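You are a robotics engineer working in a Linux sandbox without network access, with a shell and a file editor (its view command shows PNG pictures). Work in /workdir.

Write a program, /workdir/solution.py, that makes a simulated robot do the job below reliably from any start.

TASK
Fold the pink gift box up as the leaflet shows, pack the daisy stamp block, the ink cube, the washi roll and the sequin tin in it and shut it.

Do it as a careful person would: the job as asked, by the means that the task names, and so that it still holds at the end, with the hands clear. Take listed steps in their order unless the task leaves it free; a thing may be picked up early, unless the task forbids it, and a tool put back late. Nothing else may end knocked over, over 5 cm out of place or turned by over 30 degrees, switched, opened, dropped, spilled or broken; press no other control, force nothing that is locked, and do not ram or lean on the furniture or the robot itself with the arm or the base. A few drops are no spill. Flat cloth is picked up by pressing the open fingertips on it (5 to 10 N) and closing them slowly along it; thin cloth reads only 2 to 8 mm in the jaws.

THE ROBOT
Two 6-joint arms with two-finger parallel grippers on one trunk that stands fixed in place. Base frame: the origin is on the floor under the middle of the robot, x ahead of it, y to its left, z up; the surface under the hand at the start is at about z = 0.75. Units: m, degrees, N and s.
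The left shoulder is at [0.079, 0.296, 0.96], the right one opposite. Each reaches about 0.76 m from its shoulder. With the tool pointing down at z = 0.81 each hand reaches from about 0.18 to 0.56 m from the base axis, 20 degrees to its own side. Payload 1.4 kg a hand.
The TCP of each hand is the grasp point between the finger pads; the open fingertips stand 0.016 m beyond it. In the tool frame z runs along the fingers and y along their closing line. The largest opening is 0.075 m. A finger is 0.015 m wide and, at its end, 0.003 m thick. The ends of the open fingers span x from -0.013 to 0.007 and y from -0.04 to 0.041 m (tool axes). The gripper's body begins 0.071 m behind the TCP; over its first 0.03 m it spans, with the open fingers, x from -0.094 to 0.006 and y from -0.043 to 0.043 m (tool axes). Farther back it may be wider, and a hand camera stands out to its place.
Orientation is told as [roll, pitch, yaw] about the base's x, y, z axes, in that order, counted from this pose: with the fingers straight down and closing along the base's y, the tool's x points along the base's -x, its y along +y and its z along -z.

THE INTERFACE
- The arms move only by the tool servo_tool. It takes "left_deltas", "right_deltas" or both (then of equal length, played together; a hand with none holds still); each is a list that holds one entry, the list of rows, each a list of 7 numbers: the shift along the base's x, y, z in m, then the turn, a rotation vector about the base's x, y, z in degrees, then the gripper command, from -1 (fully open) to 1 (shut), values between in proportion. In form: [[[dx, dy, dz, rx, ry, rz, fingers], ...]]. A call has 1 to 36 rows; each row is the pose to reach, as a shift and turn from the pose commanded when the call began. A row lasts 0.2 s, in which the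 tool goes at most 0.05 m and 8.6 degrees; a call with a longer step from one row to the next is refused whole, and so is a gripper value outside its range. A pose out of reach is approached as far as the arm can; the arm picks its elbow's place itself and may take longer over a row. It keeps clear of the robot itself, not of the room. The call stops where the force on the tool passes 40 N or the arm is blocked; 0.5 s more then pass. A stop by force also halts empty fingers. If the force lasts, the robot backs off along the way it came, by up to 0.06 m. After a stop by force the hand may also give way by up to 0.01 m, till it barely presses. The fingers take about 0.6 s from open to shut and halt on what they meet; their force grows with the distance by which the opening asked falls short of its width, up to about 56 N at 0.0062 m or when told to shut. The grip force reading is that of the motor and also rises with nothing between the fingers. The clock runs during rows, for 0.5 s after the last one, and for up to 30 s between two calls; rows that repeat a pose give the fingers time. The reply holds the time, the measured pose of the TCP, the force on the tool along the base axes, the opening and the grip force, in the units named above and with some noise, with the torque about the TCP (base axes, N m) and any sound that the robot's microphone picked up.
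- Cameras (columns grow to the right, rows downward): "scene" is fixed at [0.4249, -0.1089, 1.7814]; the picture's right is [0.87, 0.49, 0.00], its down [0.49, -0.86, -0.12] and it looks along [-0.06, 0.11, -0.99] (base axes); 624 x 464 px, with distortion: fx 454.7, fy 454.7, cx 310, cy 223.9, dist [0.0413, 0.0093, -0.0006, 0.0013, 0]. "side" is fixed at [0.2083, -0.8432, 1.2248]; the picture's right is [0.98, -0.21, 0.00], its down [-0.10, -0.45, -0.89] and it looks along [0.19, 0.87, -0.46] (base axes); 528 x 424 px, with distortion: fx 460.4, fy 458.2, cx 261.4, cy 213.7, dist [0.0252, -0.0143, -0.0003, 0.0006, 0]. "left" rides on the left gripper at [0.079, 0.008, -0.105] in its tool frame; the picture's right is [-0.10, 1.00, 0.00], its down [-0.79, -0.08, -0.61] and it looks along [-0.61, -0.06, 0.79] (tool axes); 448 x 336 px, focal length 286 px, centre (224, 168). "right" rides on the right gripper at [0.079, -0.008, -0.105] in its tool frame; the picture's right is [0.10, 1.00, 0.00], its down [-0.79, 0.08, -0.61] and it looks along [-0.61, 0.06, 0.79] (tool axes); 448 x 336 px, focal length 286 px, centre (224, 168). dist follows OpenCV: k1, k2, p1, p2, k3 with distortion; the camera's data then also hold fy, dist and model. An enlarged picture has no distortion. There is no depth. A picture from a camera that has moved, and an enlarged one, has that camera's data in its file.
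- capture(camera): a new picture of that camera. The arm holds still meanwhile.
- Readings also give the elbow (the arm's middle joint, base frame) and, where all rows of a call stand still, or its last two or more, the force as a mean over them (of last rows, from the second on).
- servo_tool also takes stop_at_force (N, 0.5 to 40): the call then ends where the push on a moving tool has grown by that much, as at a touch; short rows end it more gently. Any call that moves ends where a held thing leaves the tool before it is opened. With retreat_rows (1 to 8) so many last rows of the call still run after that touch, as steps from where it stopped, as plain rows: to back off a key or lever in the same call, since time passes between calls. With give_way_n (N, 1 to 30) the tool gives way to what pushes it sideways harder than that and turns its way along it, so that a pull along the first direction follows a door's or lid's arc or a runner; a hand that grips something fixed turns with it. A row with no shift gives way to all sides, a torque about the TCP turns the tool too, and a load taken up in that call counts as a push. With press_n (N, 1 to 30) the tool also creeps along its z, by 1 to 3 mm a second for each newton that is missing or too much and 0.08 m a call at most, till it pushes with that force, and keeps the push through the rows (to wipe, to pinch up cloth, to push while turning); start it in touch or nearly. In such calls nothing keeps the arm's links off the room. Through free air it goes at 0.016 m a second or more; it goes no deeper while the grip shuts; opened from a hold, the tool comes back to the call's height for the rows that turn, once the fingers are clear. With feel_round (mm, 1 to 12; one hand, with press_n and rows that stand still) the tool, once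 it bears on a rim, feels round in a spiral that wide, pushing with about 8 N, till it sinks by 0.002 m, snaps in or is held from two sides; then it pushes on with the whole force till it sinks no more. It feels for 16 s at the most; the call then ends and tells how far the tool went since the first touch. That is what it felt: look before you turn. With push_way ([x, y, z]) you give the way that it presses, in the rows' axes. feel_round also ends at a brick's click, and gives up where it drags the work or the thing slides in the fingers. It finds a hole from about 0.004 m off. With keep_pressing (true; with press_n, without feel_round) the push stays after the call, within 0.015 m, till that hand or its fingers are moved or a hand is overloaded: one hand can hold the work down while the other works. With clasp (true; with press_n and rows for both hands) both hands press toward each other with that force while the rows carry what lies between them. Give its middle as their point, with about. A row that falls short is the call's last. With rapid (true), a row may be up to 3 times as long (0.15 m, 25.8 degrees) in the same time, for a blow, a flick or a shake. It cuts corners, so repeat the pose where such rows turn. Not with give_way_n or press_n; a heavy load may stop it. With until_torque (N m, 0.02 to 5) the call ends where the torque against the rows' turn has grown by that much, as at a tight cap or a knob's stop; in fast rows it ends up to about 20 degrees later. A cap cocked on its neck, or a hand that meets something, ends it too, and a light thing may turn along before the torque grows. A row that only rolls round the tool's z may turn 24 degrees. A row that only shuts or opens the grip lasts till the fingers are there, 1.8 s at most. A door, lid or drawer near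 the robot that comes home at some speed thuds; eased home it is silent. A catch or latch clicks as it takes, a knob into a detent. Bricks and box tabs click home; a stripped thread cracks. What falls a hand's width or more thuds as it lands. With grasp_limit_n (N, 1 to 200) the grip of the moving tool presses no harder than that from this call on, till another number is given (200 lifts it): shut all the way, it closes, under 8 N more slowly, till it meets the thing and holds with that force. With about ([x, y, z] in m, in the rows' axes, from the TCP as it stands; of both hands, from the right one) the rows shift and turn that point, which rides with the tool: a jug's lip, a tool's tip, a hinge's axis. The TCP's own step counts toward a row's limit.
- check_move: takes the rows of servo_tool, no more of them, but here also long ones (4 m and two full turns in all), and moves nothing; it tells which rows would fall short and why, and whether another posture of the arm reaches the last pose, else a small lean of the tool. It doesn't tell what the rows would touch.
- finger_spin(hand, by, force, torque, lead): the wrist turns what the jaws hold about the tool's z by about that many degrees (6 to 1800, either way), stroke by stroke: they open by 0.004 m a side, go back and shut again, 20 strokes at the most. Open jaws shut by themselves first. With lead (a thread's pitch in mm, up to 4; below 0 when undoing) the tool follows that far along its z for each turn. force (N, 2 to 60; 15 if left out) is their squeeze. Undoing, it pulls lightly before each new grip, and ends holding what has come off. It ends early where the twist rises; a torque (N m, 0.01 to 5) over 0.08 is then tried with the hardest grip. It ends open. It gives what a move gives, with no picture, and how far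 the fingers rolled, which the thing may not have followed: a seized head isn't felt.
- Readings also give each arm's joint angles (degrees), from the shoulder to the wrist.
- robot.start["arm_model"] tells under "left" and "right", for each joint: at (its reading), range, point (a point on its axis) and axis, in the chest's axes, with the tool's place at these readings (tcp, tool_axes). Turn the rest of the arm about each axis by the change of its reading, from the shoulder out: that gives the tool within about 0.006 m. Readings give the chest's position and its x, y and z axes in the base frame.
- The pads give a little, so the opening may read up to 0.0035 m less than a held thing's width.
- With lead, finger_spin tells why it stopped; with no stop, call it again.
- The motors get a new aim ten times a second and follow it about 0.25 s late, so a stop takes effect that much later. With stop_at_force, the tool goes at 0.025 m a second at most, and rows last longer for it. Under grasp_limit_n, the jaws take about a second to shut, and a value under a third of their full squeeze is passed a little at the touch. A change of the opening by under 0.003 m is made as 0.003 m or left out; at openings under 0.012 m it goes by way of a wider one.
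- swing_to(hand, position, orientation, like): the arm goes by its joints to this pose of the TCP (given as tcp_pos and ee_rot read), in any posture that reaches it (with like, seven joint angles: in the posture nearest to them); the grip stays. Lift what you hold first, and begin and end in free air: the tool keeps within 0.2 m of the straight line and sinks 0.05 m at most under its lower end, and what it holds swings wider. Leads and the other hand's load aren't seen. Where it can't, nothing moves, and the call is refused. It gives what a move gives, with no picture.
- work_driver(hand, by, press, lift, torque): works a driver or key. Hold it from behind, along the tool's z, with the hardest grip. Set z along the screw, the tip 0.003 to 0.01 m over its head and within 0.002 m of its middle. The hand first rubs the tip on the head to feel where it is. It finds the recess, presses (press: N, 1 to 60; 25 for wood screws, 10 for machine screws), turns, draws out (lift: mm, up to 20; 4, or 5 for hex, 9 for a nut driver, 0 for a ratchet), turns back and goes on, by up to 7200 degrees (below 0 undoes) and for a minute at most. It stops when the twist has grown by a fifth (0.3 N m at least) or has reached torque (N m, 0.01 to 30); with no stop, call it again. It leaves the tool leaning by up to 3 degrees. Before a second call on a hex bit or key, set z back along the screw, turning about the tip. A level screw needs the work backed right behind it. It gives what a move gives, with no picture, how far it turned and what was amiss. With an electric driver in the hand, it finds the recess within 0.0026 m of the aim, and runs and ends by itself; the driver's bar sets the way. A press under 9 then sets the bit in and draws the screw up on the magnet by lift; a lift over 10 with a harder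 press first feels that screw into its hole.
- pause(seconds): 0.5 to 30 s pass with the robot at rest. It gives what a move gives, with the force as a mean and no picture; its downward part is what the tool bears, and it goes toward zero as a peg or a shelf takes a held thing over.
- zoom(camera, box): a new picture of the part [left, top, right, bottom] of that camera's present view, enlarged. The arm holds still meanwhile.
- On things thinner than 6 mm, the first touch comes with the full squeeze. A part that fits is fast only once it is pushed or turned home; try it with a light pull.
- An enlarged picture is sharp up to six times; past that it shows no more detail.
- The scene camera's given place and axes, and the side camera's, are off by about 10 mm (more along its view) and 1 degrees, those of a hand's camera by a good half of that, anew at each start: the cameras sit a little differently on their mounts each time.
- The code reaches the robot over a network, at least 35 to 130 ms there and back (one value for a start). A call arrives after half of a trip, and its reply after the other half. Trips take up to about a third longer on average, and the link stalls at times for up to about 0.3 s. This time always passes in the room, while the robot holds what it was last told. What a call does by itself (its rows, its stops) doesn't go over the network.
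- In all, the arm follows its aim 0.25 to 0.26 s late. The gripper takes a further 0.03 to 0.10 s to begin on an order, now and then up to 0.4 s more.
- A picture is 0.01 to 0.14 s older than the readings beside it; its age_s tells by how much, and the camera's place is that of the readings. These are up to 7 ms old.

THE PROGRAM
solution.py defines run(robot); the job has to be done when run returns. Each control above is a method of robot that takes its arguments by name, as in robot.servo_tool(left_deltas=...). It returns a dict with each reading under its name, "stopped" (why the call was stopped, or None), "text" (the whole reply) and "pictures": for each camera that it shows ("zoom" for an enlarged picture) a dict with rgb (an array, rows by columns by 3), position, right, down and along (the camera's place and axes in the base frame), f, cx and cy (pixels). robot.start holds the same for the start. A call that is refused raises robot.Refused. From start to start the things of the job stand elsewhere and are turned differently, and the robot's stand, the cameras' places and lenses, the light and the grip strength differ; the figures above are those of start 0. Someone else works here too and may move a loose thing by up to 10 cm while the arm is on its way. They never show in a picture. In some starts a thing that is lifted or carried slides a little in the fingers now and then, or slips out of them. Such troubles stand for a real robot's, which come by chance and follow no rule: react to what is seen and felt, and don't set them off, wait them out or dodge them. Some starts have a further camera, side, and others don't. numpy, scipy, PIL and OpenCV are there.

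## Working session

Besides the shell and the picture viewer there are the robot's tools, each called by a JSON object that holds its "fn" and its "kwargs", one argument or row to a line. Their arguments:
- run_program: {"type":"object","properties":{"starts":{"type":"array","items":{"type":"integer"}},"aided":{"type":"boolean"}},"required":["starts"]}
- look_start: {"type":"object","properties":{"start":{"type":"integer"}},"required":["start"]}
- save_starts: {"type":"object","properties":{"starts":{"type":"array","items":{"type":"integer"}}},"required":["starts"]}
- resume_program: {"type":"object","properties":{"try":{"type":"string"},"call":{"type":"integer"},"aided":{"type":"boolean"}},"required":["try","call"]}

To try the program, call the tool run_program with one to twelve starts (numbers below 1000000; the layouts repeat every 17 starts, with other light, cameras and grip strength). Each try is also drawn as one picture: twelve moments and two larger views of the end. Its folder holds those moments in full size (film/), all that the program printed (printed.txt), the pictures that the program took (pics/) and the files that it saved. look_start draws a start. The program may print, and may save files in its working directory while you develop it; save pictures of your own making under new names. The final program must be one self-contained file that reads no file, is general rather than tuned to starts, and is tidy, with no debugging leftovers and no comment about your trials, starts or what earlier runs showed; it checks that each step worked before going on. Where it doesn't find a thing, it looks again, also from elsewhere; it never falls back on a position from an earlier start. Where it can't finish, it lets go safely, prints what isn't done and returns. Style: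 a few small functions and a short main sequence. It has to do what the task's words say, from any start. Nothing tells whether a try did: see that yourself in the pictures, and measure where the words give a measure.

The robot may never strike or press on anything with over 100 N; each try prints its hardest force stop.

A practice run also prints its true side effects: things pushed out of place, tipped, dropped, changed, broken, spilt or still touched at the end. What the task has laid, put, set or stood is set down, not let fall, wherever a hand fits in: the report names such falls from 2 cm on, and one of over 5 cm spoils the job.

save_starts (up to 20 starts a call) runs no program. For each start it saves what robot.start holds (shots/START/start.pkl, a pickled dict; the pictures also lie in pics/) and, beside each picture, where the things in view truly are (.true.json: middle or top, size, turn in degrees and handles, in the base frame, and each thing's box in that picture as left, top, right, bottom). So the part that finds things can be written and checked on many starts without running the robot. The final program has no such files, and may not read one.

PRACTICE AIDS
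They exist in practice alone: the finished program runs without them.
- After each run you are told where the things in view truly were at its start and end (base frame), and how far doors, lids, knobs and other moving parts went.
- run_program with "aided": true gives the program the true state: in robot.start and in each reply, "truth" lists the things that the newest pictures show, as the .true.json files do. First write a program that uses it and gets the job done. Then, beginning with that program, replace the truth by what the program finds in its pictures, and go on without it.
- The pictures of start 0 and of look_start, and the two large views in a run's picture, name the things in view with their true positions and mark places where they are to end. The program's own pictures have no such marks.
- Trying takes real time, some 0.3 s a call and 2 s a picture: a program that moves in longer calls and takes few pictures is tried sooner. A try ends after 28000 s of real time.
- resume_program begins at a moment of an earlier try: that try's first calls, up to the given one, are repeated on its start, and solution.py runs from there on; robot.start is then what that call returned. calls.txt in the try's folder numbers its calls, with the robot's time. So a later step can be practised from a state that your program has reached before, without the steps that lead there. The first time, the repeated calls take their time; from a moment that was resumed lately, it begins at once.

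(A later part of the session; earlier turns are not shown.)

```bash
cd /workdir && cat src/e_steps.py
```

```text
# ---------------------------------------------------------------- getting ready

def reaching(heading, out=25):
    """The hand leans out along a heading and closes across it."""
    return turn(Z, heading) @ turn(Y, -out) @ DOWN


def viewpoint(arm, target, out=10, sideways=0, spin=0, height=100):
    """A pose of the hand from which its camera looks at a point."""
    for more in range(0, 50, 5):
        R = turn(Z, arm.heading(target)) @ turn(Y, -out - more) @ turn(X, sideways) @ turn(Z, spin) @ DOWN
        camera, sight = R @ (82, 0, -122) + height * Z, R @ (-0.5, 0, 0.87)
        at = target - camera + sight * camera[2] / sight[2] + height * Z
        if at[0] > 230 and arm.reaches(pose(at, R)):
            return at, R


def peer(arm, target, height=100):
    found = viewpoint(arm, target, height=height)
    if found:
        arm.travel(np.eye(4), *found, 75, height=height)
    return arm


def until(bench, done, attempt, complaint, tries=3, crease=None):
    """Repeat an attempt till its result is seen; after a mishap let go and look afresh."""
    for _ in range(tries):
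        if done():
            return
        try:
            attempt()
        except Stuck:
            log('MISHAP', complaint, '|', traceback.format_exc().splitlines()[-1][17:], re.findall(r', in (\w+)', traceback.format_exc())[2:])  #dev
            bench.let_go()
            bench.search()
            bench.look(crease and peer(bench.right, bench.middle(crease), 130), crease)
    if not done():
        raise Stuck(complaint)


def true_up(bench, arm, targets):
    leans = [(10, 0, 0), (15, -20, 50), (20, 0, 90), (5, 25, 40), (-10, 0, 0), (15, 20, -50), (20, 0, -90), (5, -25, -40)]

    def attempt():
        poses = [viewpoint(arm, apply(bench.place, y * Y), *angles) for y, angles in zip(targets * 4, leans)]
        calibrate(bench, arm, filter(None, poses))

    until(bench, lambda: arm.errors.any(), attempt, f"the {arm.name} hand could not be trued up")


def prepare(bench):
    """Find the blank and the free part of the table, and true up both arms."""
    bench.let_go()
    find_blank(bench)
    find_room(bench)
    true_box(bench)  #dev
    true_up(bench, bench.right, (-130, 60, 90))
    true_up(bench, bench.left, (100, 130))


def hold(bench, arm, at, R, gap, force=27):
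    """Press the card to the table with the fingertips, leaning out further where the reach is short."""
    axis = turn(Z, arm.heading(bench.place[:3, 3])) @ Y @ bench.place[:3, :3]
    R = arm.first_reachable(bench.place, [(*at, -8), (*at, 60)], (turn(axis, -out) @ R for out in range(0, 40, 4)))
    arm.travel(bench.place, (*at, 10), R, gap)
    arm.touch()
    arm.go(push=-force * Z)
    show(bench, arm, 'hold')  #dev


def drag(bench, arm, goal):
    """Slide the flat blank by its centre of weight; that cannot turn it."""
    hold(bench, arm, (0, -60), reaching(arm.heading(goal[:3, 3]) - yaw_of(bench.place), 0), 4, 16)
    first, way = arm.aim()[:3, 3], apply(inv(bench.place), goal[:3, 3])
    arm.go(push=4.5 * way / norm(way) - 16 * Z)
    for t in [*np.linspace(0, 1, int(norm(way) / 10) + 2)[1:], 1]:
        arm.follow(first + way * t, least=(-8, -8, -16), most=(8, 8, -16))
    show(bench, arm, 'dragged %s' % (arm.push @ arm.frame[:3, :3]).round())  #dev
    arm.plan(push=0 * Z).plan(first + way + 20 * Z).go(first + way + 80 * Z, gap=75)


def carry(bench, arm, goal):
    """Slide the box by its far side wall."""
    at = np.array([96.5, -20, 25])
    R = arm.first_reachable(bench.place, [at, at + 55 * Z], (turn(Y, -out) @ turn(Z, 90) @ DOWN for out in range(0, 30, 5)))
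    arm.travel(bench.place, at, R, 45, height=80)
    arm.settle(2)
    arm.go(gap=3, grip=0, squeeze=20)
    arm.frame = goal
    arm.go(at, R, grip=0, pace=8, squeeze=20)
    arm.plan(gap=45).plan(at + 35 * Z).go(at + 55 * Z, gap=75)


def move_box(bench, x, y, yaw, support=60, room=()):
    """Bring the box as near to a handy place as the table's edge, the leaflet and the board allow.

    `support` is how much table its middle needs toward the robot; `room` lists points that the fingers need.
    """
    flat, R = bench.angles["far side"] < 70, turn(Z, yaw)
    card = on_rim(panel_poses(np.eye(4), bench.angles))
    outline = np.vstack([card, *room])
    x += bench.right.offset((x - 100, y, 30))[0]
    x = max(min(x, bench.far - (outline @ R[0]).max()), bench.edge + support)
    for aside in range(0, 100, 5):
        goal = pose((x, y - aside, 0), R)
        swept = [apply(advance(bench.place, between(bench.place, goal) * t), card) for t in (0.4, 0.7)]
        if cdist(np.vstack([*swept, apply(goal, outline)])[:, :2], bench.board).min() > (20 if flat else 14):
            break
    log('goal', round(x), round(y - aside), round(yaw))  #dev

    def there():
        off, clear = between(bench.place, goal), apply(bench.place, outline)[:, 0].max() < bench.far + 8
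        return clear and (norm(off[:3]) < 30 if flat else norm(off[:3]) < 10 and abs(off[5]) < 3)

    def slide():
        bench.left.park()
        (drag if flat else carry)(bench, bench.right, goal)
        bench.place = goal
        bench.look(bench.right)

    until(bench, there, slide, "the box could not be slid into reach", 5)


# ---------------------------------------------------------------- folding with one hand

def stand(arm, crease, foot, along, R, finger, sidestep):
    """Stand one fingertip on the card beside a crease, the other one beyond the panel's edge."""
    arm.travel(crease, (foot - sidestep, along, 10), R, 75, finger, height=70)
    arm.go((foot, along, 10), pace=6)
    arm.settle()
    arm.touch()
    return arm.at()[0]


def step_off(arm, foot, along, R, steep):
    """Let go and go where the hand's camera does not see the panel edge on."""
    arm.go(gap=75, push=-8 * Z)
    arm.plan(push=0 * Z).plan((foot - 5, along, 62), R).go((125 if steep else 15, along, 75), pace=20)


def stroke(bench, name, length, along, spin, roll=40, over=None):
    """Clamp a panel between its edge and a fingertip on its parent, and roll the hand to raise it."""
    def tilted(degrees):
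        return turn(Y, degrees) @ turn(Z, spin) @ DOWN

    def span(tilt):
        rise = min(length * sin(angle) + foot * sin(tilt), 0.98 * length)
        return foot * cos(tilt) + np.sqrt(length ** 2 - rise ** 2)

    arm, angle, inner = bench.right, bench.angles[name], -np.sign(spin)
    flat = angle < 10
    foot = min(70 - length * cos(angle) - HALF_CARD * sin(angle), 0.75 * length)
    foot = stand(arm, bench.crease(name), foot, along, tilted(-2.8 if flat else 2), inner, 0 if flat else 20)
    if flat:
        arm.finger = 0.3 * inner
        arm.go(push=-22 * Z)
        arm.go(grip=span(0) - 16, rows=4, squeeze=15)
        arm.q, arm.gap, arm.finger = arm.joints(), arm.opening(), inner
    else:
        arm.plan(push=-22 * Z).go(gap=span(0))
    show(bench, arm, 'clamp')  #dev
    for tilt in np.linspace(0, roll, 11)[1:]:
        arm.plan(R=tilted(tilt), gap=span(tilt), grip=span(tilt) - 8)
    arm.play(squeeze=15)
    show(bench, arm, 'roll')  #dev
    if over and angle > 35:
        gap = foot * sin(over) / sin(over - roll)
        arm.go(gap=gap, grip=gap, rows=6, squeeze=20)
        show(bench, arm, 'shut')  #dev
        bench.robot.pause(seconds=12)
    step_off(arm, foot, along, tilted(0), not flat or name == "top")


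def lay_over(bench, name, length, along, spin, over):
    """Stand one finger clear of a raised panel, lay the panel over with the other and let the crease set."""
    def across(degrees):
        x = foot * (1 + 0.63 * cos(degrees)) + np.interp(degrees, (125, 150), (1.5, 4))
        z = foot * 0.63 * sin(degrees) - HALF_CARD * (1 + cos(degrees))
        return dict(R=turn(Y, np.degrees(np.arctan2(z, x))) @ turn(Z, spin) @ DOWN, gap=min(75, np.hypot(x, z)))

    arm, angle, upright = bench.right, bench.angles[name], turn(Y, 6) @ turn(Z, spin) @ DOWN
    foot = stand(arm, bench.crease(name), min(57, 70 - length * cos(angle)), along, upright, -np.sign(spin), 15)
    arm.plan(push=-27 * Z)
    for degrees in np.linspace(angle - 5, over, 14):
        arm.plan(**across(degrees))
    arm.play(squeeze=20)
    show(bench, arm, 'over %d' % over)  #dev
    bench.robot.pause(seconds=15)
    step_off(arm, foot - 5, along, upright, True)


def fold_up(bench, name, length, along, spin, least, over):
    """Work a panel up till it stays at the least angle; card springs back, so it is bent further than that."""
    overs = iter(range(over, 360, 6))

    def attempt():
        if bench.angles[name] > length + 8:
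            lay_over(bench, name, length, along, spin, min(next(overs), 170))
        else:
            stroke(bench, name, length, along, spin, over=160 if "side" in name else None)
        bench.look(bench.right, name)

    until(bench, lambda: bench.angles[name] > least, attempt, f"the {name} would not stand up", 9, name)


def fold_sides(bench):
    move_box(bench, 400, min(-170, bench.place[1, 3]), yaw_of(bench.place), support=100, room=[(160, -30, 0)])
    fold_up(bench, "far side", 48, 30, -90, 83, 155)
    move_box(bench, 390, -215, -11, support=105, room=[(-20, 225, 0)])
    fold_up(bench, "near side", 48, -30, 90, 83, 155)


def fold_lid_flaps(bench):
    move_box(bench, 380, -150, 0, support=75, room=[(150, -225, 0)])
    fold_up(bench, "far wing", 39.7, 225, 90, 89, 161)
    move_box(bench, 380, -150, 0, support=100)
    fold_up(bench, "near wing", 39.7, -225, -90, 89, 161)
    fold_up(bench, "flap", 39, 15, -90, 63, 120)


# ---------------------------------------------------------------- folding with both hands

def sweep_ear(bench, arm, sx, sy):
    """Sweep an ear round with one finger and pinch it toward its side wall."""
    out, inward, reach, over = sy * Y, -sx * X, 42, 145
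    hinge = np.array([96.5 * sx, 89.3 * sy, 16])
    start = hinge + reach * out - 30 * inward
    R = arm.first_reachable(bench.place, [start - 12 * inward + 50 * Z, hinge + reach * (0.3 * inward - 0.8 * out)],
                            (turn(Y, -lean) @ turn(Z, spin * sy) @ turn(Y, 21) @ DOWN
                             for lean in range(0, 40, 4) for spin in range(90, 60, -5)))
    arm.travel(bench.place, start - abs(R[0, 2]) * 25 * inward, R, 12, sx * sy, height=85)
    arm.settle(2)
    show(bench, arm, 'ear %s' % rotvec(R @ DOWN).round())  #dev
    for angle in np.linspace(0, over, 11):
        tip = hinge + reach * (cos(angle - 2) * out + sin(angle - 2) * inward)
        backing = hinge + 32 * Z - 20 * out - np.interp(angle, (120, over), (22, 3)) * inward
        arm.plan(tip, gap=abs((tip - backing) @ R[:, 1]),
                 push=1.5 * (cos(min(angle, 90)) * inward - sin(angle) * out), pace=8)
    arm.play()
    show(bench, arm, 'swept')  #dev
    bench.robot.pause(seconds=10)
    arm.plan(hinge + 5 * out + 45 * inward, gap=70, push=0 * Z).go(hinge + 80 * out + 45 * inward + 60 * Z, gap=75)


def fold_ear(bench, name):
    """The hand at that end folds an ear in while the other one holds the blank down."""
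    sx, sy = (1 if word in name else -1 for word in ("far", "front"))
    arm, holder = (bench.left, bench.right)[::sy]

    def attempt():
        move_box(bench, 384 - 6 * sy, -215, -11, room=[(145 * sx, 135 * sy, 0), (-20, 225, 0)])
        if not holder.push.any():
            arm.park()
            hold(bench, holder, (15, -118 * sy), turn(X, 20 * sy) @ turn(Z, 90 * sy) @ DOWN, 60)
            bench.look(holder)
        sweep_ear(bench, arm, sx, sy)
        bench.angles[name] = 86
        bench.look(arm, name)

    until(bench, lambda: bench.angles[name] > 72, attempt, f"the {name} would not stay in", 3, name)


def fold_ears(bench):
    for end in "back", "front":
        fold_ear(bench, f"near {end} ear")
        fold_ear(bench, f"far {end} ear")
        bench.let_go()


def toward(degrees):
    return cos(degrees) * Y + sin(degrees) * Z


def lean(degrees):
    """The hand closes along the box and leans toward its front."""
    return turn(X, -degrees) @ turn(Y, -22) @ DOWN


def roll_over(arm):
    """With a finger under the inner wall, raise the front wall and roll the inner wall over the ears."""
    hinge = np.array([-20, 86.5, HALF_CARD])
    arm.travel(arm.other.frame, hinge + (0, 109, 6), lean(41), 0, -1)
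    arm.settle()
    arm.go(hinge + (0, 78, 6), pace=6)
    show(None, arm, 'under')  #dev
    least, before = (-1.5, -6, -16), 0 * Z
    for front in range(0, 91, 9):
        at = hinge + 48.2 * toward(front) + 30 * toward(front + 35) + 4 * toward(front - 55)
        push = 2.5 * toward(front + 100)
        arm.follow(at, lean(min(50, 41 + front / 3)), np.interp(front, (45, 90), (0, 50)), push - before, least, (1.5, 1, 5))
        before = push
        if front % 45 == 0: show(None, arm, front)  #dev
    for over in range(133, 214, 8):
        at = hinge + 48.2 * Z + 6.6 * toward(min(over, 185)) + 30 * toward(over) + 3 * toward(over - 90)
        tilt = np.interp(over, (115, 150, 185, 213), (50, 45, 33, 18))
        gap = (89 + np.interp(over, (115, 150, 185), (15, 6, 0)) - at[1]) / cos(tilt)
        push = -3.5 * Y - np.interp(over, (115, 180, 200, 213), (2, 5, 8, 7)) * Z
        arm.follow(at, lean(tilt), gap, push - before, least, (1.5, -2.5, 0))
        before = push
        if over in (149, 181, 213, 245): show(None, arm, (over, (arm.push @ arm.frame[:3, :3]).round().astype(int).tolist()))  #dev


def click_tabs(arm):
    """Pinch the double wall at its foot, then draw it down till the tabs click into their slots."""
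    arm.finger, arm.q = 1, arm.joints()
    arm.go((-20, 88, 24), lean(0), 28, -3 * Z, grip=0, rows=8, squeeze=5)
    show(None, arm, 'upright')  #dev
    for force in (14, 20, 26):
        arm.go((-20, 88, 10), push=-12 * Z, grip=0, pace=4, squeeze=5)
        show(None, arm, 'low')  #dev
        arm.go(gap=10, push=0 * Z, grip=0, rows=10, squeeze=force + 14)
        show(None, arm, 'squeezed')  #dev
        if arm.opening() < 6:
            raise Stuck("the double wall is not between the fingers")
        arm.plan(gap=16, rows=3).go((-20, 88, 30), push=3 * Z, pace=5)
        arm.plan(gap=10, push=0 * Z, grip=0, rows=6).go((-20, 88, 20), push=-force * Z, grip=0, rows=6, squeeze=force - 2)
        show(None, arm, 'drawn')  #dev
        arm.go(push=0 * Z, grip=0, squeeze=force - 2)
        if arm.clicked:
            break
    arm.finger = 0
    arm.go((-20, 83, 20), gap=44)


def fold_front(bench):
    def lift_edge():
        stroke(bench, "top", 51.8, -25, 90, roll=48)
        bench.look(bench.right, "top")

    def attempt():
        bench.angles["top"] = 0
        until(bench, lambda: bench.angles["front"] + bench.angles["top"] > 14, lift_edge,
              "the inner wall's edge would not lift", 4, "top")
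        hold(bench, bench.right, (-20, -40), turn(X, 22) @ DOWN, 4)
        roll_over(bench.left)
        click_tabs(bench.left)
        bench.let_go()
        bench.angles.update({"front": 90, "top": 80, "inner": 99, "near side": 89, "far side": 89,
                             "near front ear": 90, "far front ear": 90})
        bench.look(peer(bench.left, apply(bench.place, 50 * Y)), "front")

    until(bench, lambda: bench.left.clicked and bench.angles["front"] > 80, attempt, "the front wall did not lock", 3, "front")


def on_lid(back, lid, along, under=0):
    """A point of the lid, so far along from its hinge and under its middle plane."""
    out = 180 - back - lid
    return HALF_CARD * Z - 86.5 * Y + 48.2 * toward(180 - back) + along * toward(out) + under * toward(out - 90)


def raise_back(bench):
    """Lift the lid by its flap, so that the back wall's crease takes a set."""
    arm = bench.right

    def grip(back, depth=20):
        flap = bench.angles["flap"]
        return on_lid(back, 0, 162.8 + depth * cos(flap), depth * sin(flap)), lean(flap + 0.72 * back - 78)

    def attempt():
        first = bench.angles["back"]
        arm.travel(bench.place, *grip(first, 70), 34)
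        hold(bench, bench.left, (0, 30), lean(22), 4)
        arm.go(*grip(first))
        arm.settle(2)
        arm.go(gap=3, grip=0, rows=4, squeeze=20)
        for back in np.linspace(first, 84, 9):
            arm.plan(*grip(back), push=1.2 * toward(90 - back), grip=0)
        arm.go(grip=0, rows=45, squeeze=20)
        show(bench, arm, 'up')  #dev
        for back in (75, 65, 55, 46):
            arm.plan(*grip(back), push=0 * Z, grip=0)
        arm.play(squeeze=20)
        arm.plan(gap=30).plan(*grip(46, 60)).go(grip(46, 60)[0] + 60 * Z)
        bench.angles["back"] = 35
        bench.let_go()
        bench.look(peer(bench.left, bench.place[:3, 3]), "back")

    move_box(bench, 380, -150, 0)
    until(bench, lambda: bench.angles["back"] > 22, attempt, "the back wall would not come up", 3, "back")


# ---------------------------------------------------------------- packing

GENTLE = 14  # squeeze on the things that are packed
SPOTS = dict(zip(THINGS, ((-38, -30), (40, -25), (-38, 26), (42, 26))))


def locate(bench, name):
    """Look for a thing from above, again with the arm out of the way, then from the hand."""
    def views():
        yield bench.scene_view()
        bench.left.park()
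        yield bench.scene_view()
        for target in np.linspace((*bench.board.mean(0), 0), bench.place[:3, 3], 3):
            yield bench.hand_view(peer(bench.left, target, 170))

    for view in views():
        thing = find_thing(view, name)
        if thing is not None:
            return thing
    raise Stuck(f"the {name} was not found")


def pick(bench, name, thing):
    """Take a thing in the left hand; tell whether it is held."""
    arm, width = bench.left, THINGS[name][0]

    def grasp(thing):
        at = thing[:3, 3] + 10 * Z
        headings = yaw_of(thing) + np.arange(-180, 180, 90 if name in SQUARE else 10)
        headings = headings[np.argsort(abs(headings - arm.heading(at) + 10))]
        return at, arm.first_reachable(np.eye(4), [at, at + 60 * Z],
                                       (reaching(heading, out) for out in (25, 35) for heading in headings))

    at, R = grasp(thing)
    arm.travel(np.eye(4), at + 58 * Z - 10 * R[:, 2], R, 75)
    thing = find_thing(bench.hand_view(arm), name)
    log(name, at, thing is not None and thing[:3, 3], [apply(bench.to_mine, world(t['centre'])) for t in bench.robot.truth if t['name'] == name])  #dev
    if thing is None or norm(thing[:2, 3] - at[:2]) > 25:
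        return False
    at, R = grasp(thing)
    arm.plan(at + 35 * Z, R, min(75, width + 28)).go(at, pace=8)
    if arm.at()[2] > at[2] + 4:
        return False
    arm.go(gap=width, grip=0, rows=3, squeeze=GENTLE)
    show(bench, arm, 'took')  #dev
    return abs(arm.opening() - width) < 8


def pack(bench, name, spot):
    """Carry a thing low over the table and the front wall, and set it down in the box."""
    arm = bench.left
    R = arm.first_reachable(bench.place, [(*spot, 7), (*spot, 70)],
                            (reaching(heading, out) for out in (25, 31, 37) for heading in (-90, -75, -60)))
    for _ in range(8):
        if pick(bench, name, locate(bench, name)):
            arm.frame = bench.place
            start = arm.aim()[:3, 3]
            for at, turned, push in ((start * (1, 1, 0) + 68 * Z, None, 0), ((*spot, 68), R, 0), ((*spot, 16), R, 0), ((*spot, 5), R, 1)):
                if arm.opening() > 15:
                    arm.go(at, turned, push=-push * Z, grip=0, pace=18 - 14 * push, squeeze=GENTLE)
            if arm.opening() > 15:
                show(bench, arm, 'down')  #dev
                arm.plan(gap=arm.opening() + 12, push=0 * Z, rows=3).go((*spot, 80))
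                return
        arm.go(gap=arm.opening() + 12)
    raise Stuck(f"the {name} is not in the box")


def pack_things(bench):
    for name, spot in SPOTS.items():
        pack(bench, name, spot)


# ---------------------------------------------------------------- shutting

def hooked(tilt):
    """One finger leans on the front wall's inner edge, its tip in the box: place, turn, opening."""
    return np.array([0, 78.4, 51.2]) - 10 * toward(90 - tilt), lean(tilt), (14 + 10 * sin(tilt)) / cos(tilt)


def lower_lid(arm, lid, force):
    arm.follow(on_lid(90, lid, 100, -2), lean(lid / 3 - 55), least=(0, -1, -force), most=(0, 4, 0))
    if lid in (30, 60, 70, 76, 84): show(None, arm, lid)  #dev
    if arm.at()[2] - arm.aim()[2, 3] > 12:
        raise Stuck("the lid is caught")


def shut_lid(bench):
    left, right = bench.left, bench.right

    def attempt():
        bench.look(peer(left, bench.place[:3, 3]), "back")
        left.travel(bench.place, (0, 82, 62), lean(45), 40, -1)
        left.settle()
        left.touch()
        left.go(push=-12 * Z)
        show(bench, left, 'hold')  #dev
        first = bench.angles["back"]
        right.travel(bench.place, on_lid(first, 0, 190, -20), lean(-55), 0, 1, height=230)
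        right.plan(on_lid(first, 0, 150, -8))
        for back in np.linspace(first, 90, 7):
            right.plan(on_lid(back, 0, np.interp(back, (34, 65, 90), (150, 135, 100)), -2), push=toward(90 - back))
        right.go(push=2 * Y)
        for lid in range(6, 61, 6):
            lower_lid(right, lid, 7)
        left.go(push=0 * Z)
        left.go(*hooked(50), pace=5)
        show(bench, left, 'horn')  #dev
        for lid in (64, 67, 70):
            lower_lid(right, lid, 1)
        for tilt in (42, 34, 26, 20):
            left.go(*hooked(tilt), pace=6)
        show(bench, left, 'levered')  #dev
        for lid, tilt in ((73, 22), (76, 25), (79, 28), (82, 31), (84, 34)):
            left.go(*hooked(tilt))
            lower_lid(right, lid, 5)
        left.plan(gap=40).go(hooked(34)[0] + 70 * toward(56), pace=6)
        right.go(on_lid(90, 91, 100, -4), push=-4 * Z, pace=4)
        show(bench, right, 'pressed')  #dev
        bench.robot.pause(seconds=15)
        bench.angles.update(back=89, lid=91, flap=88)
        bench.let_go()
        bench.look(peer(left, apply(bench.place, 50 * Y)), "lid")

    until(bench, lambda: bench.angles["lid"] > 87, attempt, "the lid does not stay shut", 1)


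STEPS = [prepare, fold_sides, fold_ears, fold_front, fold_lid_flaps, raise_back, pack_things, shut_lid]
```

```bash
cd /workdir && cat src/dev.py mk.py dg.py && cat lookoff.py off.py | head -250; ls; ls runs | tail -20
```

```text
import pickle, time, base64, zlib, traceback
_log = open('log.txt', 'w'); _rows = open('rows.txt', 'w'); _t0 = time.time(); _kept = [0]; _B = []
np.set_printoptions(linewidth=220, suppress=True, precision=1)
def log(*a, **k): print(*a, file=_log, flush=True, **k)
def keep(kind, **data):
    _kept[0] += 1
    if KEEP: pickle.dump(data, open('%s_%03d.pkl' % (kind, _kept[0]), 'wb'))
def remarks(r):
    extra = [l for l in r['text'].split('\n') if not l.startswith(('time', 'left_', 'right_', 'chest', 'stops so far', 'left joints', 'right joints'))]
    if extra: log('TEXT', extra)
def short(n): return ''.join(w[0] for w in n.split()) if ' ' in n else n
def true_angles(robot):
    out = {}
    for t in robot.truth:
        if 'now' in t:
            n = t['name'].replace('pink gift box ', '').replace('right', 'near').replace('left', 'far').replace('lid ', '').replace(' wall', '').replace('wall ', '')
            out[n] = t['now']
    return out
def true_box(b):
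    t = [t for t in b.robot.truth if t['name'] == 'pink gift box']
    if not t: return None
    T = pose(world(t[0]['centre']) - 1.5 * Z, turn(Z, t[0]['yaw'] - 180))
    if not hasattr(b, 'to_mine'): b.to_mine = b.place @ inv(T)
    d = between(np.eye(4), inv(b.place) @ b.to_mine @ T)
    return np.r_[d[[0, 1, 2, 5]], t[0]['tilt']].round().astype(int)
def cheat(b):
    b.robot.capture(camera='scene')
    b.angles.update({k: v for k, v in true_angles(b.robot).items() if k in b.angles})
    t = [t for t in b.robot.truth if t['name'] == 'pink gift box']
    b.place = b.to_mine @ pose(world(t[0]['centre']) * [1, 1, 0], turn(Z, t[0]['yaw'] - 180)); b.place[2, 3] = 0
    log('cheat', b.place[:2, 3], rotvec(b.place[:3, :3])[2].round(), ' '.join('%s:%.0f' % (short(k), v) for k, v in b.angles.items() if abs(v) > 1))
def report(b, names, score, x, doubt):
    ta = true_angles(b.robot); off = true_box(b)
    log('  look#%d' % _kept[0], b.place[:2, 3].round(), round(rotvec(b.place[:3, :3])[2], 1), 'sc', int(score), 'off', off, ' '.join('%s %.0f(%s)' % (short(n), b.angles[n], ta.get(n, '?')) for n in names))
    if CHEAT and off is not None:
        if norm(off[:2]) > 6 or abs(off[3]) > 3: log('WRONG place'); b.place = b.place @ pose((*off[:2], 0), turn(Z, off[3]))
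        for n in names:
            if abs(ta.get(n, b.angles[n]) - b.angles[n]) > (3 if b.angles[n] > 60 or ta.get(n, 0) > 60 else 7): log('WRONG', n); b.angles[n] = ta[n]
def show(b, arm, tag='', half=0, cam='side', at=None):
    b = _B[0]; p = arm.at(); F = arm.frame[:3, :3].T
    if half and PICS:
        c = b.robot.cams.get(cam) or b.robot.cams['scene']; cam = cam if cam in b.robot.cams else 'scene'
        d = apply(inv(stated_pose(c)), apply(arm.frame, p + 10 * Z if at is None else at)); x, y = d[:2] / d[2] * c['f'] + [c['cx'], c['cy']]; w = half / d[2] * c['f']; H, W = c['shape']
        try: b.robot.zoom(camera=cam, box=[int(max(0, x - w)), int(max(0, y - w * H / W)), int(min(W, x + w)), int(min(H, y + w * H / W))]); _kept[0] += 1; cv2.imwrite('s_%03d.png' % _kept[0], cv2.putText(b.robot.last['pictures']['zoom']['rgb'][..., ::-1].copy(), str(tag), (5, 35), 0, 1.2, (0, 255, 255), 2))
        except b.robot.Refused as e: log(e)
    log(tag, arm.name[0], p.round().astype(int), 'e', (p - arm.aim()[:3, 3]).round().astype(int), 'F', (F @ arm.read('ft_force')).round().astype(int), 'Ty%.1f' % (F @ arm.read('torque'))[1], 'o%.0f/%.0f' % (arm.opening(), arm.read('grasp_force')),
        'box', true_box(b), ' '.join('%s:%.0f' % (short(k), v) for k, v in sorted(true_angles(b.robot).items()) if abs(v - b.robot.shown.get(k, 0)) > 0.9))
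    b.robot.shown.update({k: v for k, v in true_angles(b.robot).items() if abs(v - b.robot.shown.get(k, 0)) > 0.9})
class Spy:
    def __init__(s, robot):
        s.r = robot; s.start = robot.start; s.Refused = robot.Refused; s.n = 0; s.truth = robot.start.get('truth', []); s.shown = {}
        s.cams = {k: {**{a: b for a, b in v.items() if a != 'rgb'}, 'shape': v['rgb'].shape[:2]} for k, v in robot.start.get('pictures', {}).items()}
    def __getattr__(s, k):
        def f(**a):
            s.n += 1; prev = s.__dict__.get('last', {}); s.last = getattr(s.r, k)(**a)
            if k == 'servo_tool':
                h = 'left' if 'left_deltas' in a else 'right'
                print(s.n, h, s.last['time'], s.last['stopped'], '\n', np.array(a[h + '_deltas'][0]) * [1e3, 1e3, 1e3, 1, 1, 1, 1], '\n', *[s.last[h + '_' + x] for x in ('tcp_pos', 'ee_rot', 'joint angles', 'ft_force')], file=_rows, flush=True)
            pass; s.truth = s.last.get('truth') or s.truth; s.time = s.last.get('time', s.__dict__.get('time', 0)); return s.last
        return f
def save(b, i):
    arm = lambda a: {**a.__dict__, 'robot': None, 'other': None, 'reply': {k: v for k, v in a.reply.items() if k.startswith(('left', 'right'))}}
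    d = {**b.__dict__, 'robot': (b.robot.n, b.robot.cams), 'left': arm(b.left), 'right': arm(b.right), 'scene': {**b.scene, 'rgb': 0 * b.scene['rgb']}}
    open('ck_%d.txt' % i, 'w').write('%d\n' % b.robot.n + base64.b64encode(zlib.compress(pickle.dumps(d))).decode())
def run(robot):
    robot = Spy(robot)
    if STATE:
        d = pickle.loads(zlib.decompress(base64.b64decode(STATE))); b = Bench.__new__(Bench); b.__dict__.update(d); robot.n, robot.cams = d['robot']; b.robot = robot
        for h in ('left', 'right'): a = Arm.__new__(Arm); a.__dict__.update(d[h]); a.robot = robot; a.low[2] = 38; setattr(b, h, a); a.__dict__.setdefault('last_row', (a.command, 1 - a.gap / 37.5)); a.__dict__.setdefault('squeeze', 25)
        b.left.other, b.right.other = b.right, b.left; b.left.reply = b.right.reply = robot.start if 'left_tcp_pos' in robot.start else b.left.reply
    else: b = Bench(robot)
    _B[:] = [b]
    for i, step in list(enumerate(STEPS))[FIRST:LAST + 1]:
        name = step.__name__
        try: step(b)
        except Exception as e: log('FAILED', name, repr(e), re.sub(r'[ ~^]{6,}', ' ', traceback.format_exc())[-500:] if not isinstance(e, Stuck) else ''); break
        save(b, i + 1); log('== done', i, name, 'call', robot.n, 'sim', round(robot.time), 'real', round(time.time() - _t0))
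#!/usr/bin/env python3
"""mk.py first last [run]  : dev build ; mk.py final"""
import sys,glob,os
src=''.join(open(f).read() for f in sorted(glob.glob('/workdir/src/[a-z]_*.py')))
if sys.argv[1]=='final':
    src=''.join(l for l in src.splitlines(True) if not l.rstrip().endswith('#dev'))
else:
    a,b=int(sys.argv[1]),int(sys.argv[2]); state=''
    if a:
        d=glob.glob(f'/workdir/runs/{sys.argv[3]}*')[0]; n,state=open(f'{d}/ck_{a}.txt').read().split('\n'); print('resume',os.path.basename(d),n)
    src+=f"\nCHEAT={os.environ.get('CHEAT',0)}\nFIRST,LAST,STATE,PICS,KEEP={a},{b},{state!r},{os.environ.get('PICS',1)},{os.environ.get('KEEP',1)}\n"+open('/workdir/src/dev.py').read()
if os.environ.get('EXP'): src+=open('/workdir/exp.py').read()+'\nSTEPS=[exp]*(FIRST+1)\n'
compile(src,'solution.py','exec'); open('/workdir/solution.py','w').write(src)
#!/usr/bin/env python3
import sys,glob,re
for d in sorted(glob.glob(f'/workdir/runs/{sys.argv[1]}*')):
    out=[]
    for l in open(d+'/log.txt'):
        l=' '.join(l.split())
        if l.startswith('=='): out.append('|%s@%s|'%(l.split()[2],l.split()[7]))
        elif l.startswith('look'):
            m=re.search(r'\] (\w+ -?\d+\(.*)',l) or re.search(r'None (\w+ -?\d+)\(',l)
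            if m: out.append(re.sub(r'\.\d','',m[1]).replace(' ',''))
            elif 'low' in l: out.append(l)
        elif l.startswith('goal'): pass
        elif l.startswith('WRONG'): out.append('WRONG' if 'place' not in l else 'WRONGPLACE')
        elif l.startswith('TEXT'):
            out.append('<left>' if 'left the tool' in l else '<'+re.sub(r"the commanded pose.*|approached as far as the arm can|\(the readings.*?\)",'',l[7:-2])[:130]+'>')
        elif l.startswith(('FAILED','MISHAP','IK','Not done','NOTE')): out.append(l[:260])
    print(d.split('/')[-1],re.sub(r'(IK short \w+ \d+) \[.*?\]( IK short.*?\])*',r'\1',' '.join(out)),'\n')
exec(open('/workdir/off.py').read())
import multiprocessing as mp
def relook(f):
    d=pickle.load(open(f,'rb')); n=d.get('name')
    if not n: return None
    b=Bench.__new__(Bench); b.place,b.angles=d['place'],dict(d['angles']); V=tviews(d); b.scene_view=lambda p=None:V[0]; b.hand_view=lambda a:V[1]
    try: b.look(True,n)
    except Stuck: b.angles[n]=-99
    return f.split('runs/')[1].replace('_start','/').replace('look_','')[:-4],n,round(b.angles[n]),round(tangles(d)[n])
def survey(pats,tol=3):
    with mp.Pool(2) as p: R=[r for r in p.map(relook,[f for pat in pats for f in sorted(glob.glob(f'/workdir/runs/{pat}/look_*.pkl'))]) if r]
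    print(len(R),[r for r in R if abs(r[2]-r[3])>tol])
import glob,pickle
exec(''.join(l for f in sorted(glob.glob('/workdir/src/[a-z]_*.py')) for l in open(f) if not l.rstrip().endswith('#dev')))
from PIL import Image
np.set_printoptions(linewidth=200,suppress=True,precision=1)
class Fake:
    def __init__(s,i): s.start=pickle.load(open(f'/workdir/shots/{i}/start.pkl','rb'))
def draw(view,poses,reach=4,z=1):
    im=cv2.resize(view.rgb,None,fx=z,fy=z); sh,px,n,o=measure_edges(view,poses,reach)
    for p,d in zip(px,o): cv2.circle(im,tuple((p*z).astype(int).tolist()),1,(0,255,0) if abs(d)<1.5 else (0,0,255),-1)
    return im
def grid(ims,cols,w=None):
    if w: ims=[cv2.resize(i,(w,int(w*.75)),interpolation=cv2.INTER_AREA) for i in ims]
    ims=ims+[0*ims[0]]*(-len(ims)%cols); Image.fromarray(np.vstack([np.hstack(ims[k:k+cols]) for k in range(0,len(ims),cols)])).save('/tmp/m0.png')
import zlib,base64
def load(run,i):
    d=pickle.loads(zlib.decompress(base64.b64decode(open(glob.glob(f'/workdir/runs/{run}*/ck_{i}.txt')[0]).read().split('\n')[1]))); b=Bench.__new__(Bench); b.__dict__.update(d)
    for h in ('left','right'): a=Arm.__new__(Arm); a.__dict__.update(d[h]); setattr(b,h,a)
    return b
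def dry(b):
    """make the bench run without a robot: ideal tracking"""
    class R:
        def pause(s,**k): pass
    b.robot=R()
    def play(s,*a,**k):
        s.trace=getattr(s,'trace',[])+[r[0] for r in s.rows]; s.rows=[]
    Arm.play=play; Arm.joints=lambda s:s.q.copy(); Arm.opening=lambda s:s.gap
    def touch(s):
        p=s.aim()[:3,3]; p[2]=3; s.go(p)
    Arm.touch=touch
    for a in (b.left,b.right): a.adrift=False; a.low[2]=38; a.robot=b.robot
    return b
import json
def truth(i):
    out={}
    for f in glob.glob(f'/workdir/shots/{i}/pics/*.true.json'):
        t=json.load(open(f)); out.update({x['name']:x for x in (t if isinstance(t,list) else t['things'])})
    return out
def tangles(d):
    ang=dict(d['angles'])
    for t in d['truth']:
        if 'now' in t:
            ang[t['name'].replace('pink gift box ', '').replace('right', 'near').replace('left', 'far').replace('lid ', '').replace(' wall', '').replace('wall ', '')]=t['now']
    return ang
def tviews(d): return [View(dict(rgb=rgb if rgb.ndim==3 else cv2.imdecode(rgb,1),f=fo,cx=c[0],cy=c[1]),cam,k>0) for k,(rgb,fo,c,cam) in enumerate(d['views'])]
EDGES={8:150,3:350,**dict.fromkeys((0,1,2,6,7,9,15),200),**dict.fromkeys((4,10,12,13),250),**dict.fromkeys((5,11,14,16),300)}
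def start_view(i):
    p=dict(Fake(i).start['pictures']['scene']); K=np.array([[p['f'],0,p['cx']],[0,p.get('fy',p['f']),p['cy']],[0,0,1]])
    if 'dist' in p and len(p['dist'])==5: p['rgb']=cv2.undistort(p['rgb'],K,np.array(p['dist']))
    return View(p,stated_pose(p))
dg.py
dry17.py
dryall.py
exp.py
exp_lid_ok.py
kin.py
kin2.py
lib0.py
lib1.py
lookoff.py
mk.py
mont.py
off.py
pics
runs
shots
solution.py
src
src_hook
src_v1
start0
v.sh
vis0.py
081_start11
081_start2
081_start3
081_start4
081_start8
082_start1
082_start3
082_start4
083_start1
083_start3
083_start4
083_start8
084_start1
085_start4
086_start1
086_start11
086_start13
086_start3
086_start4
086_start8
```

```bash
cd /workdir && ./dg.py 086 | cut -c1-260 | head -330
```

```text
086_start1 |0@104| fs22(22) fs28(28) <left> <left> fs36(35) fs-18(80) WRONG fs-16(85) WRONG ns27(23) ns51(49) <left> ns81(80) ns-30(86) WRONG |1@435| nbe87(88) fbe87(85) nfe87(86) ffe86(86) |2@656| top17(18) front94(89) WRONG <heard: click, click> front93(89) 

086_start11 |0@94| fs26(24) <stopped in row 10 (right hand): the force on the tool passed its limit at 40 N ; > <left> MISHAP the far side would not stand up | the right arm was held up ['stroke', 'play'] fs36(32) <left> fs72(71) fs-28(88) WRONG ns25(26) <left

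086_start13 |0@96| fs14(22) WRONG fs36(35) <left> fs81(80) fs-17(85) WRONG ns25(25) ns44(44) ns-6(86) WRONG |1@354| nbe90(88) fbe88(87) nfe86(84) ffe99(88) WRONG |2@548| <left> <left> top18(19) <heard: click, click> front94(89) WRONG |3@670| fw11(5) fw23(8) WR

086_start3 |0@98| fs20(24) fs38(36) fs74(83) WRONG <left> <left> ns26(25) ns41(40) <left> <stopped in row 8 (right hand): the arm was blocked (hand on something outside); > <stopped in row 8 (right hand): the force on the tool passed its limit at 44 N ; > MISH

086_start4 |0@97| fs-2(0) fs1(3) fs25(25) fs39(40) <left> fs80(80) fs-25(85) WRONG ns23(25) ns47(47) ns-15(85) WRONG |1@392| nbe90(88) fbe80(87) WRONG nfe91(84) WRONG ffe41(87) WRONG |2@587| top21(16) <heard: click, click> front89(89) |3@696| fw-1(0) fw-2(0) f

086_start8 |0@103| FAILED fold_sides Stuck('the box could not be slid into reach') 
```

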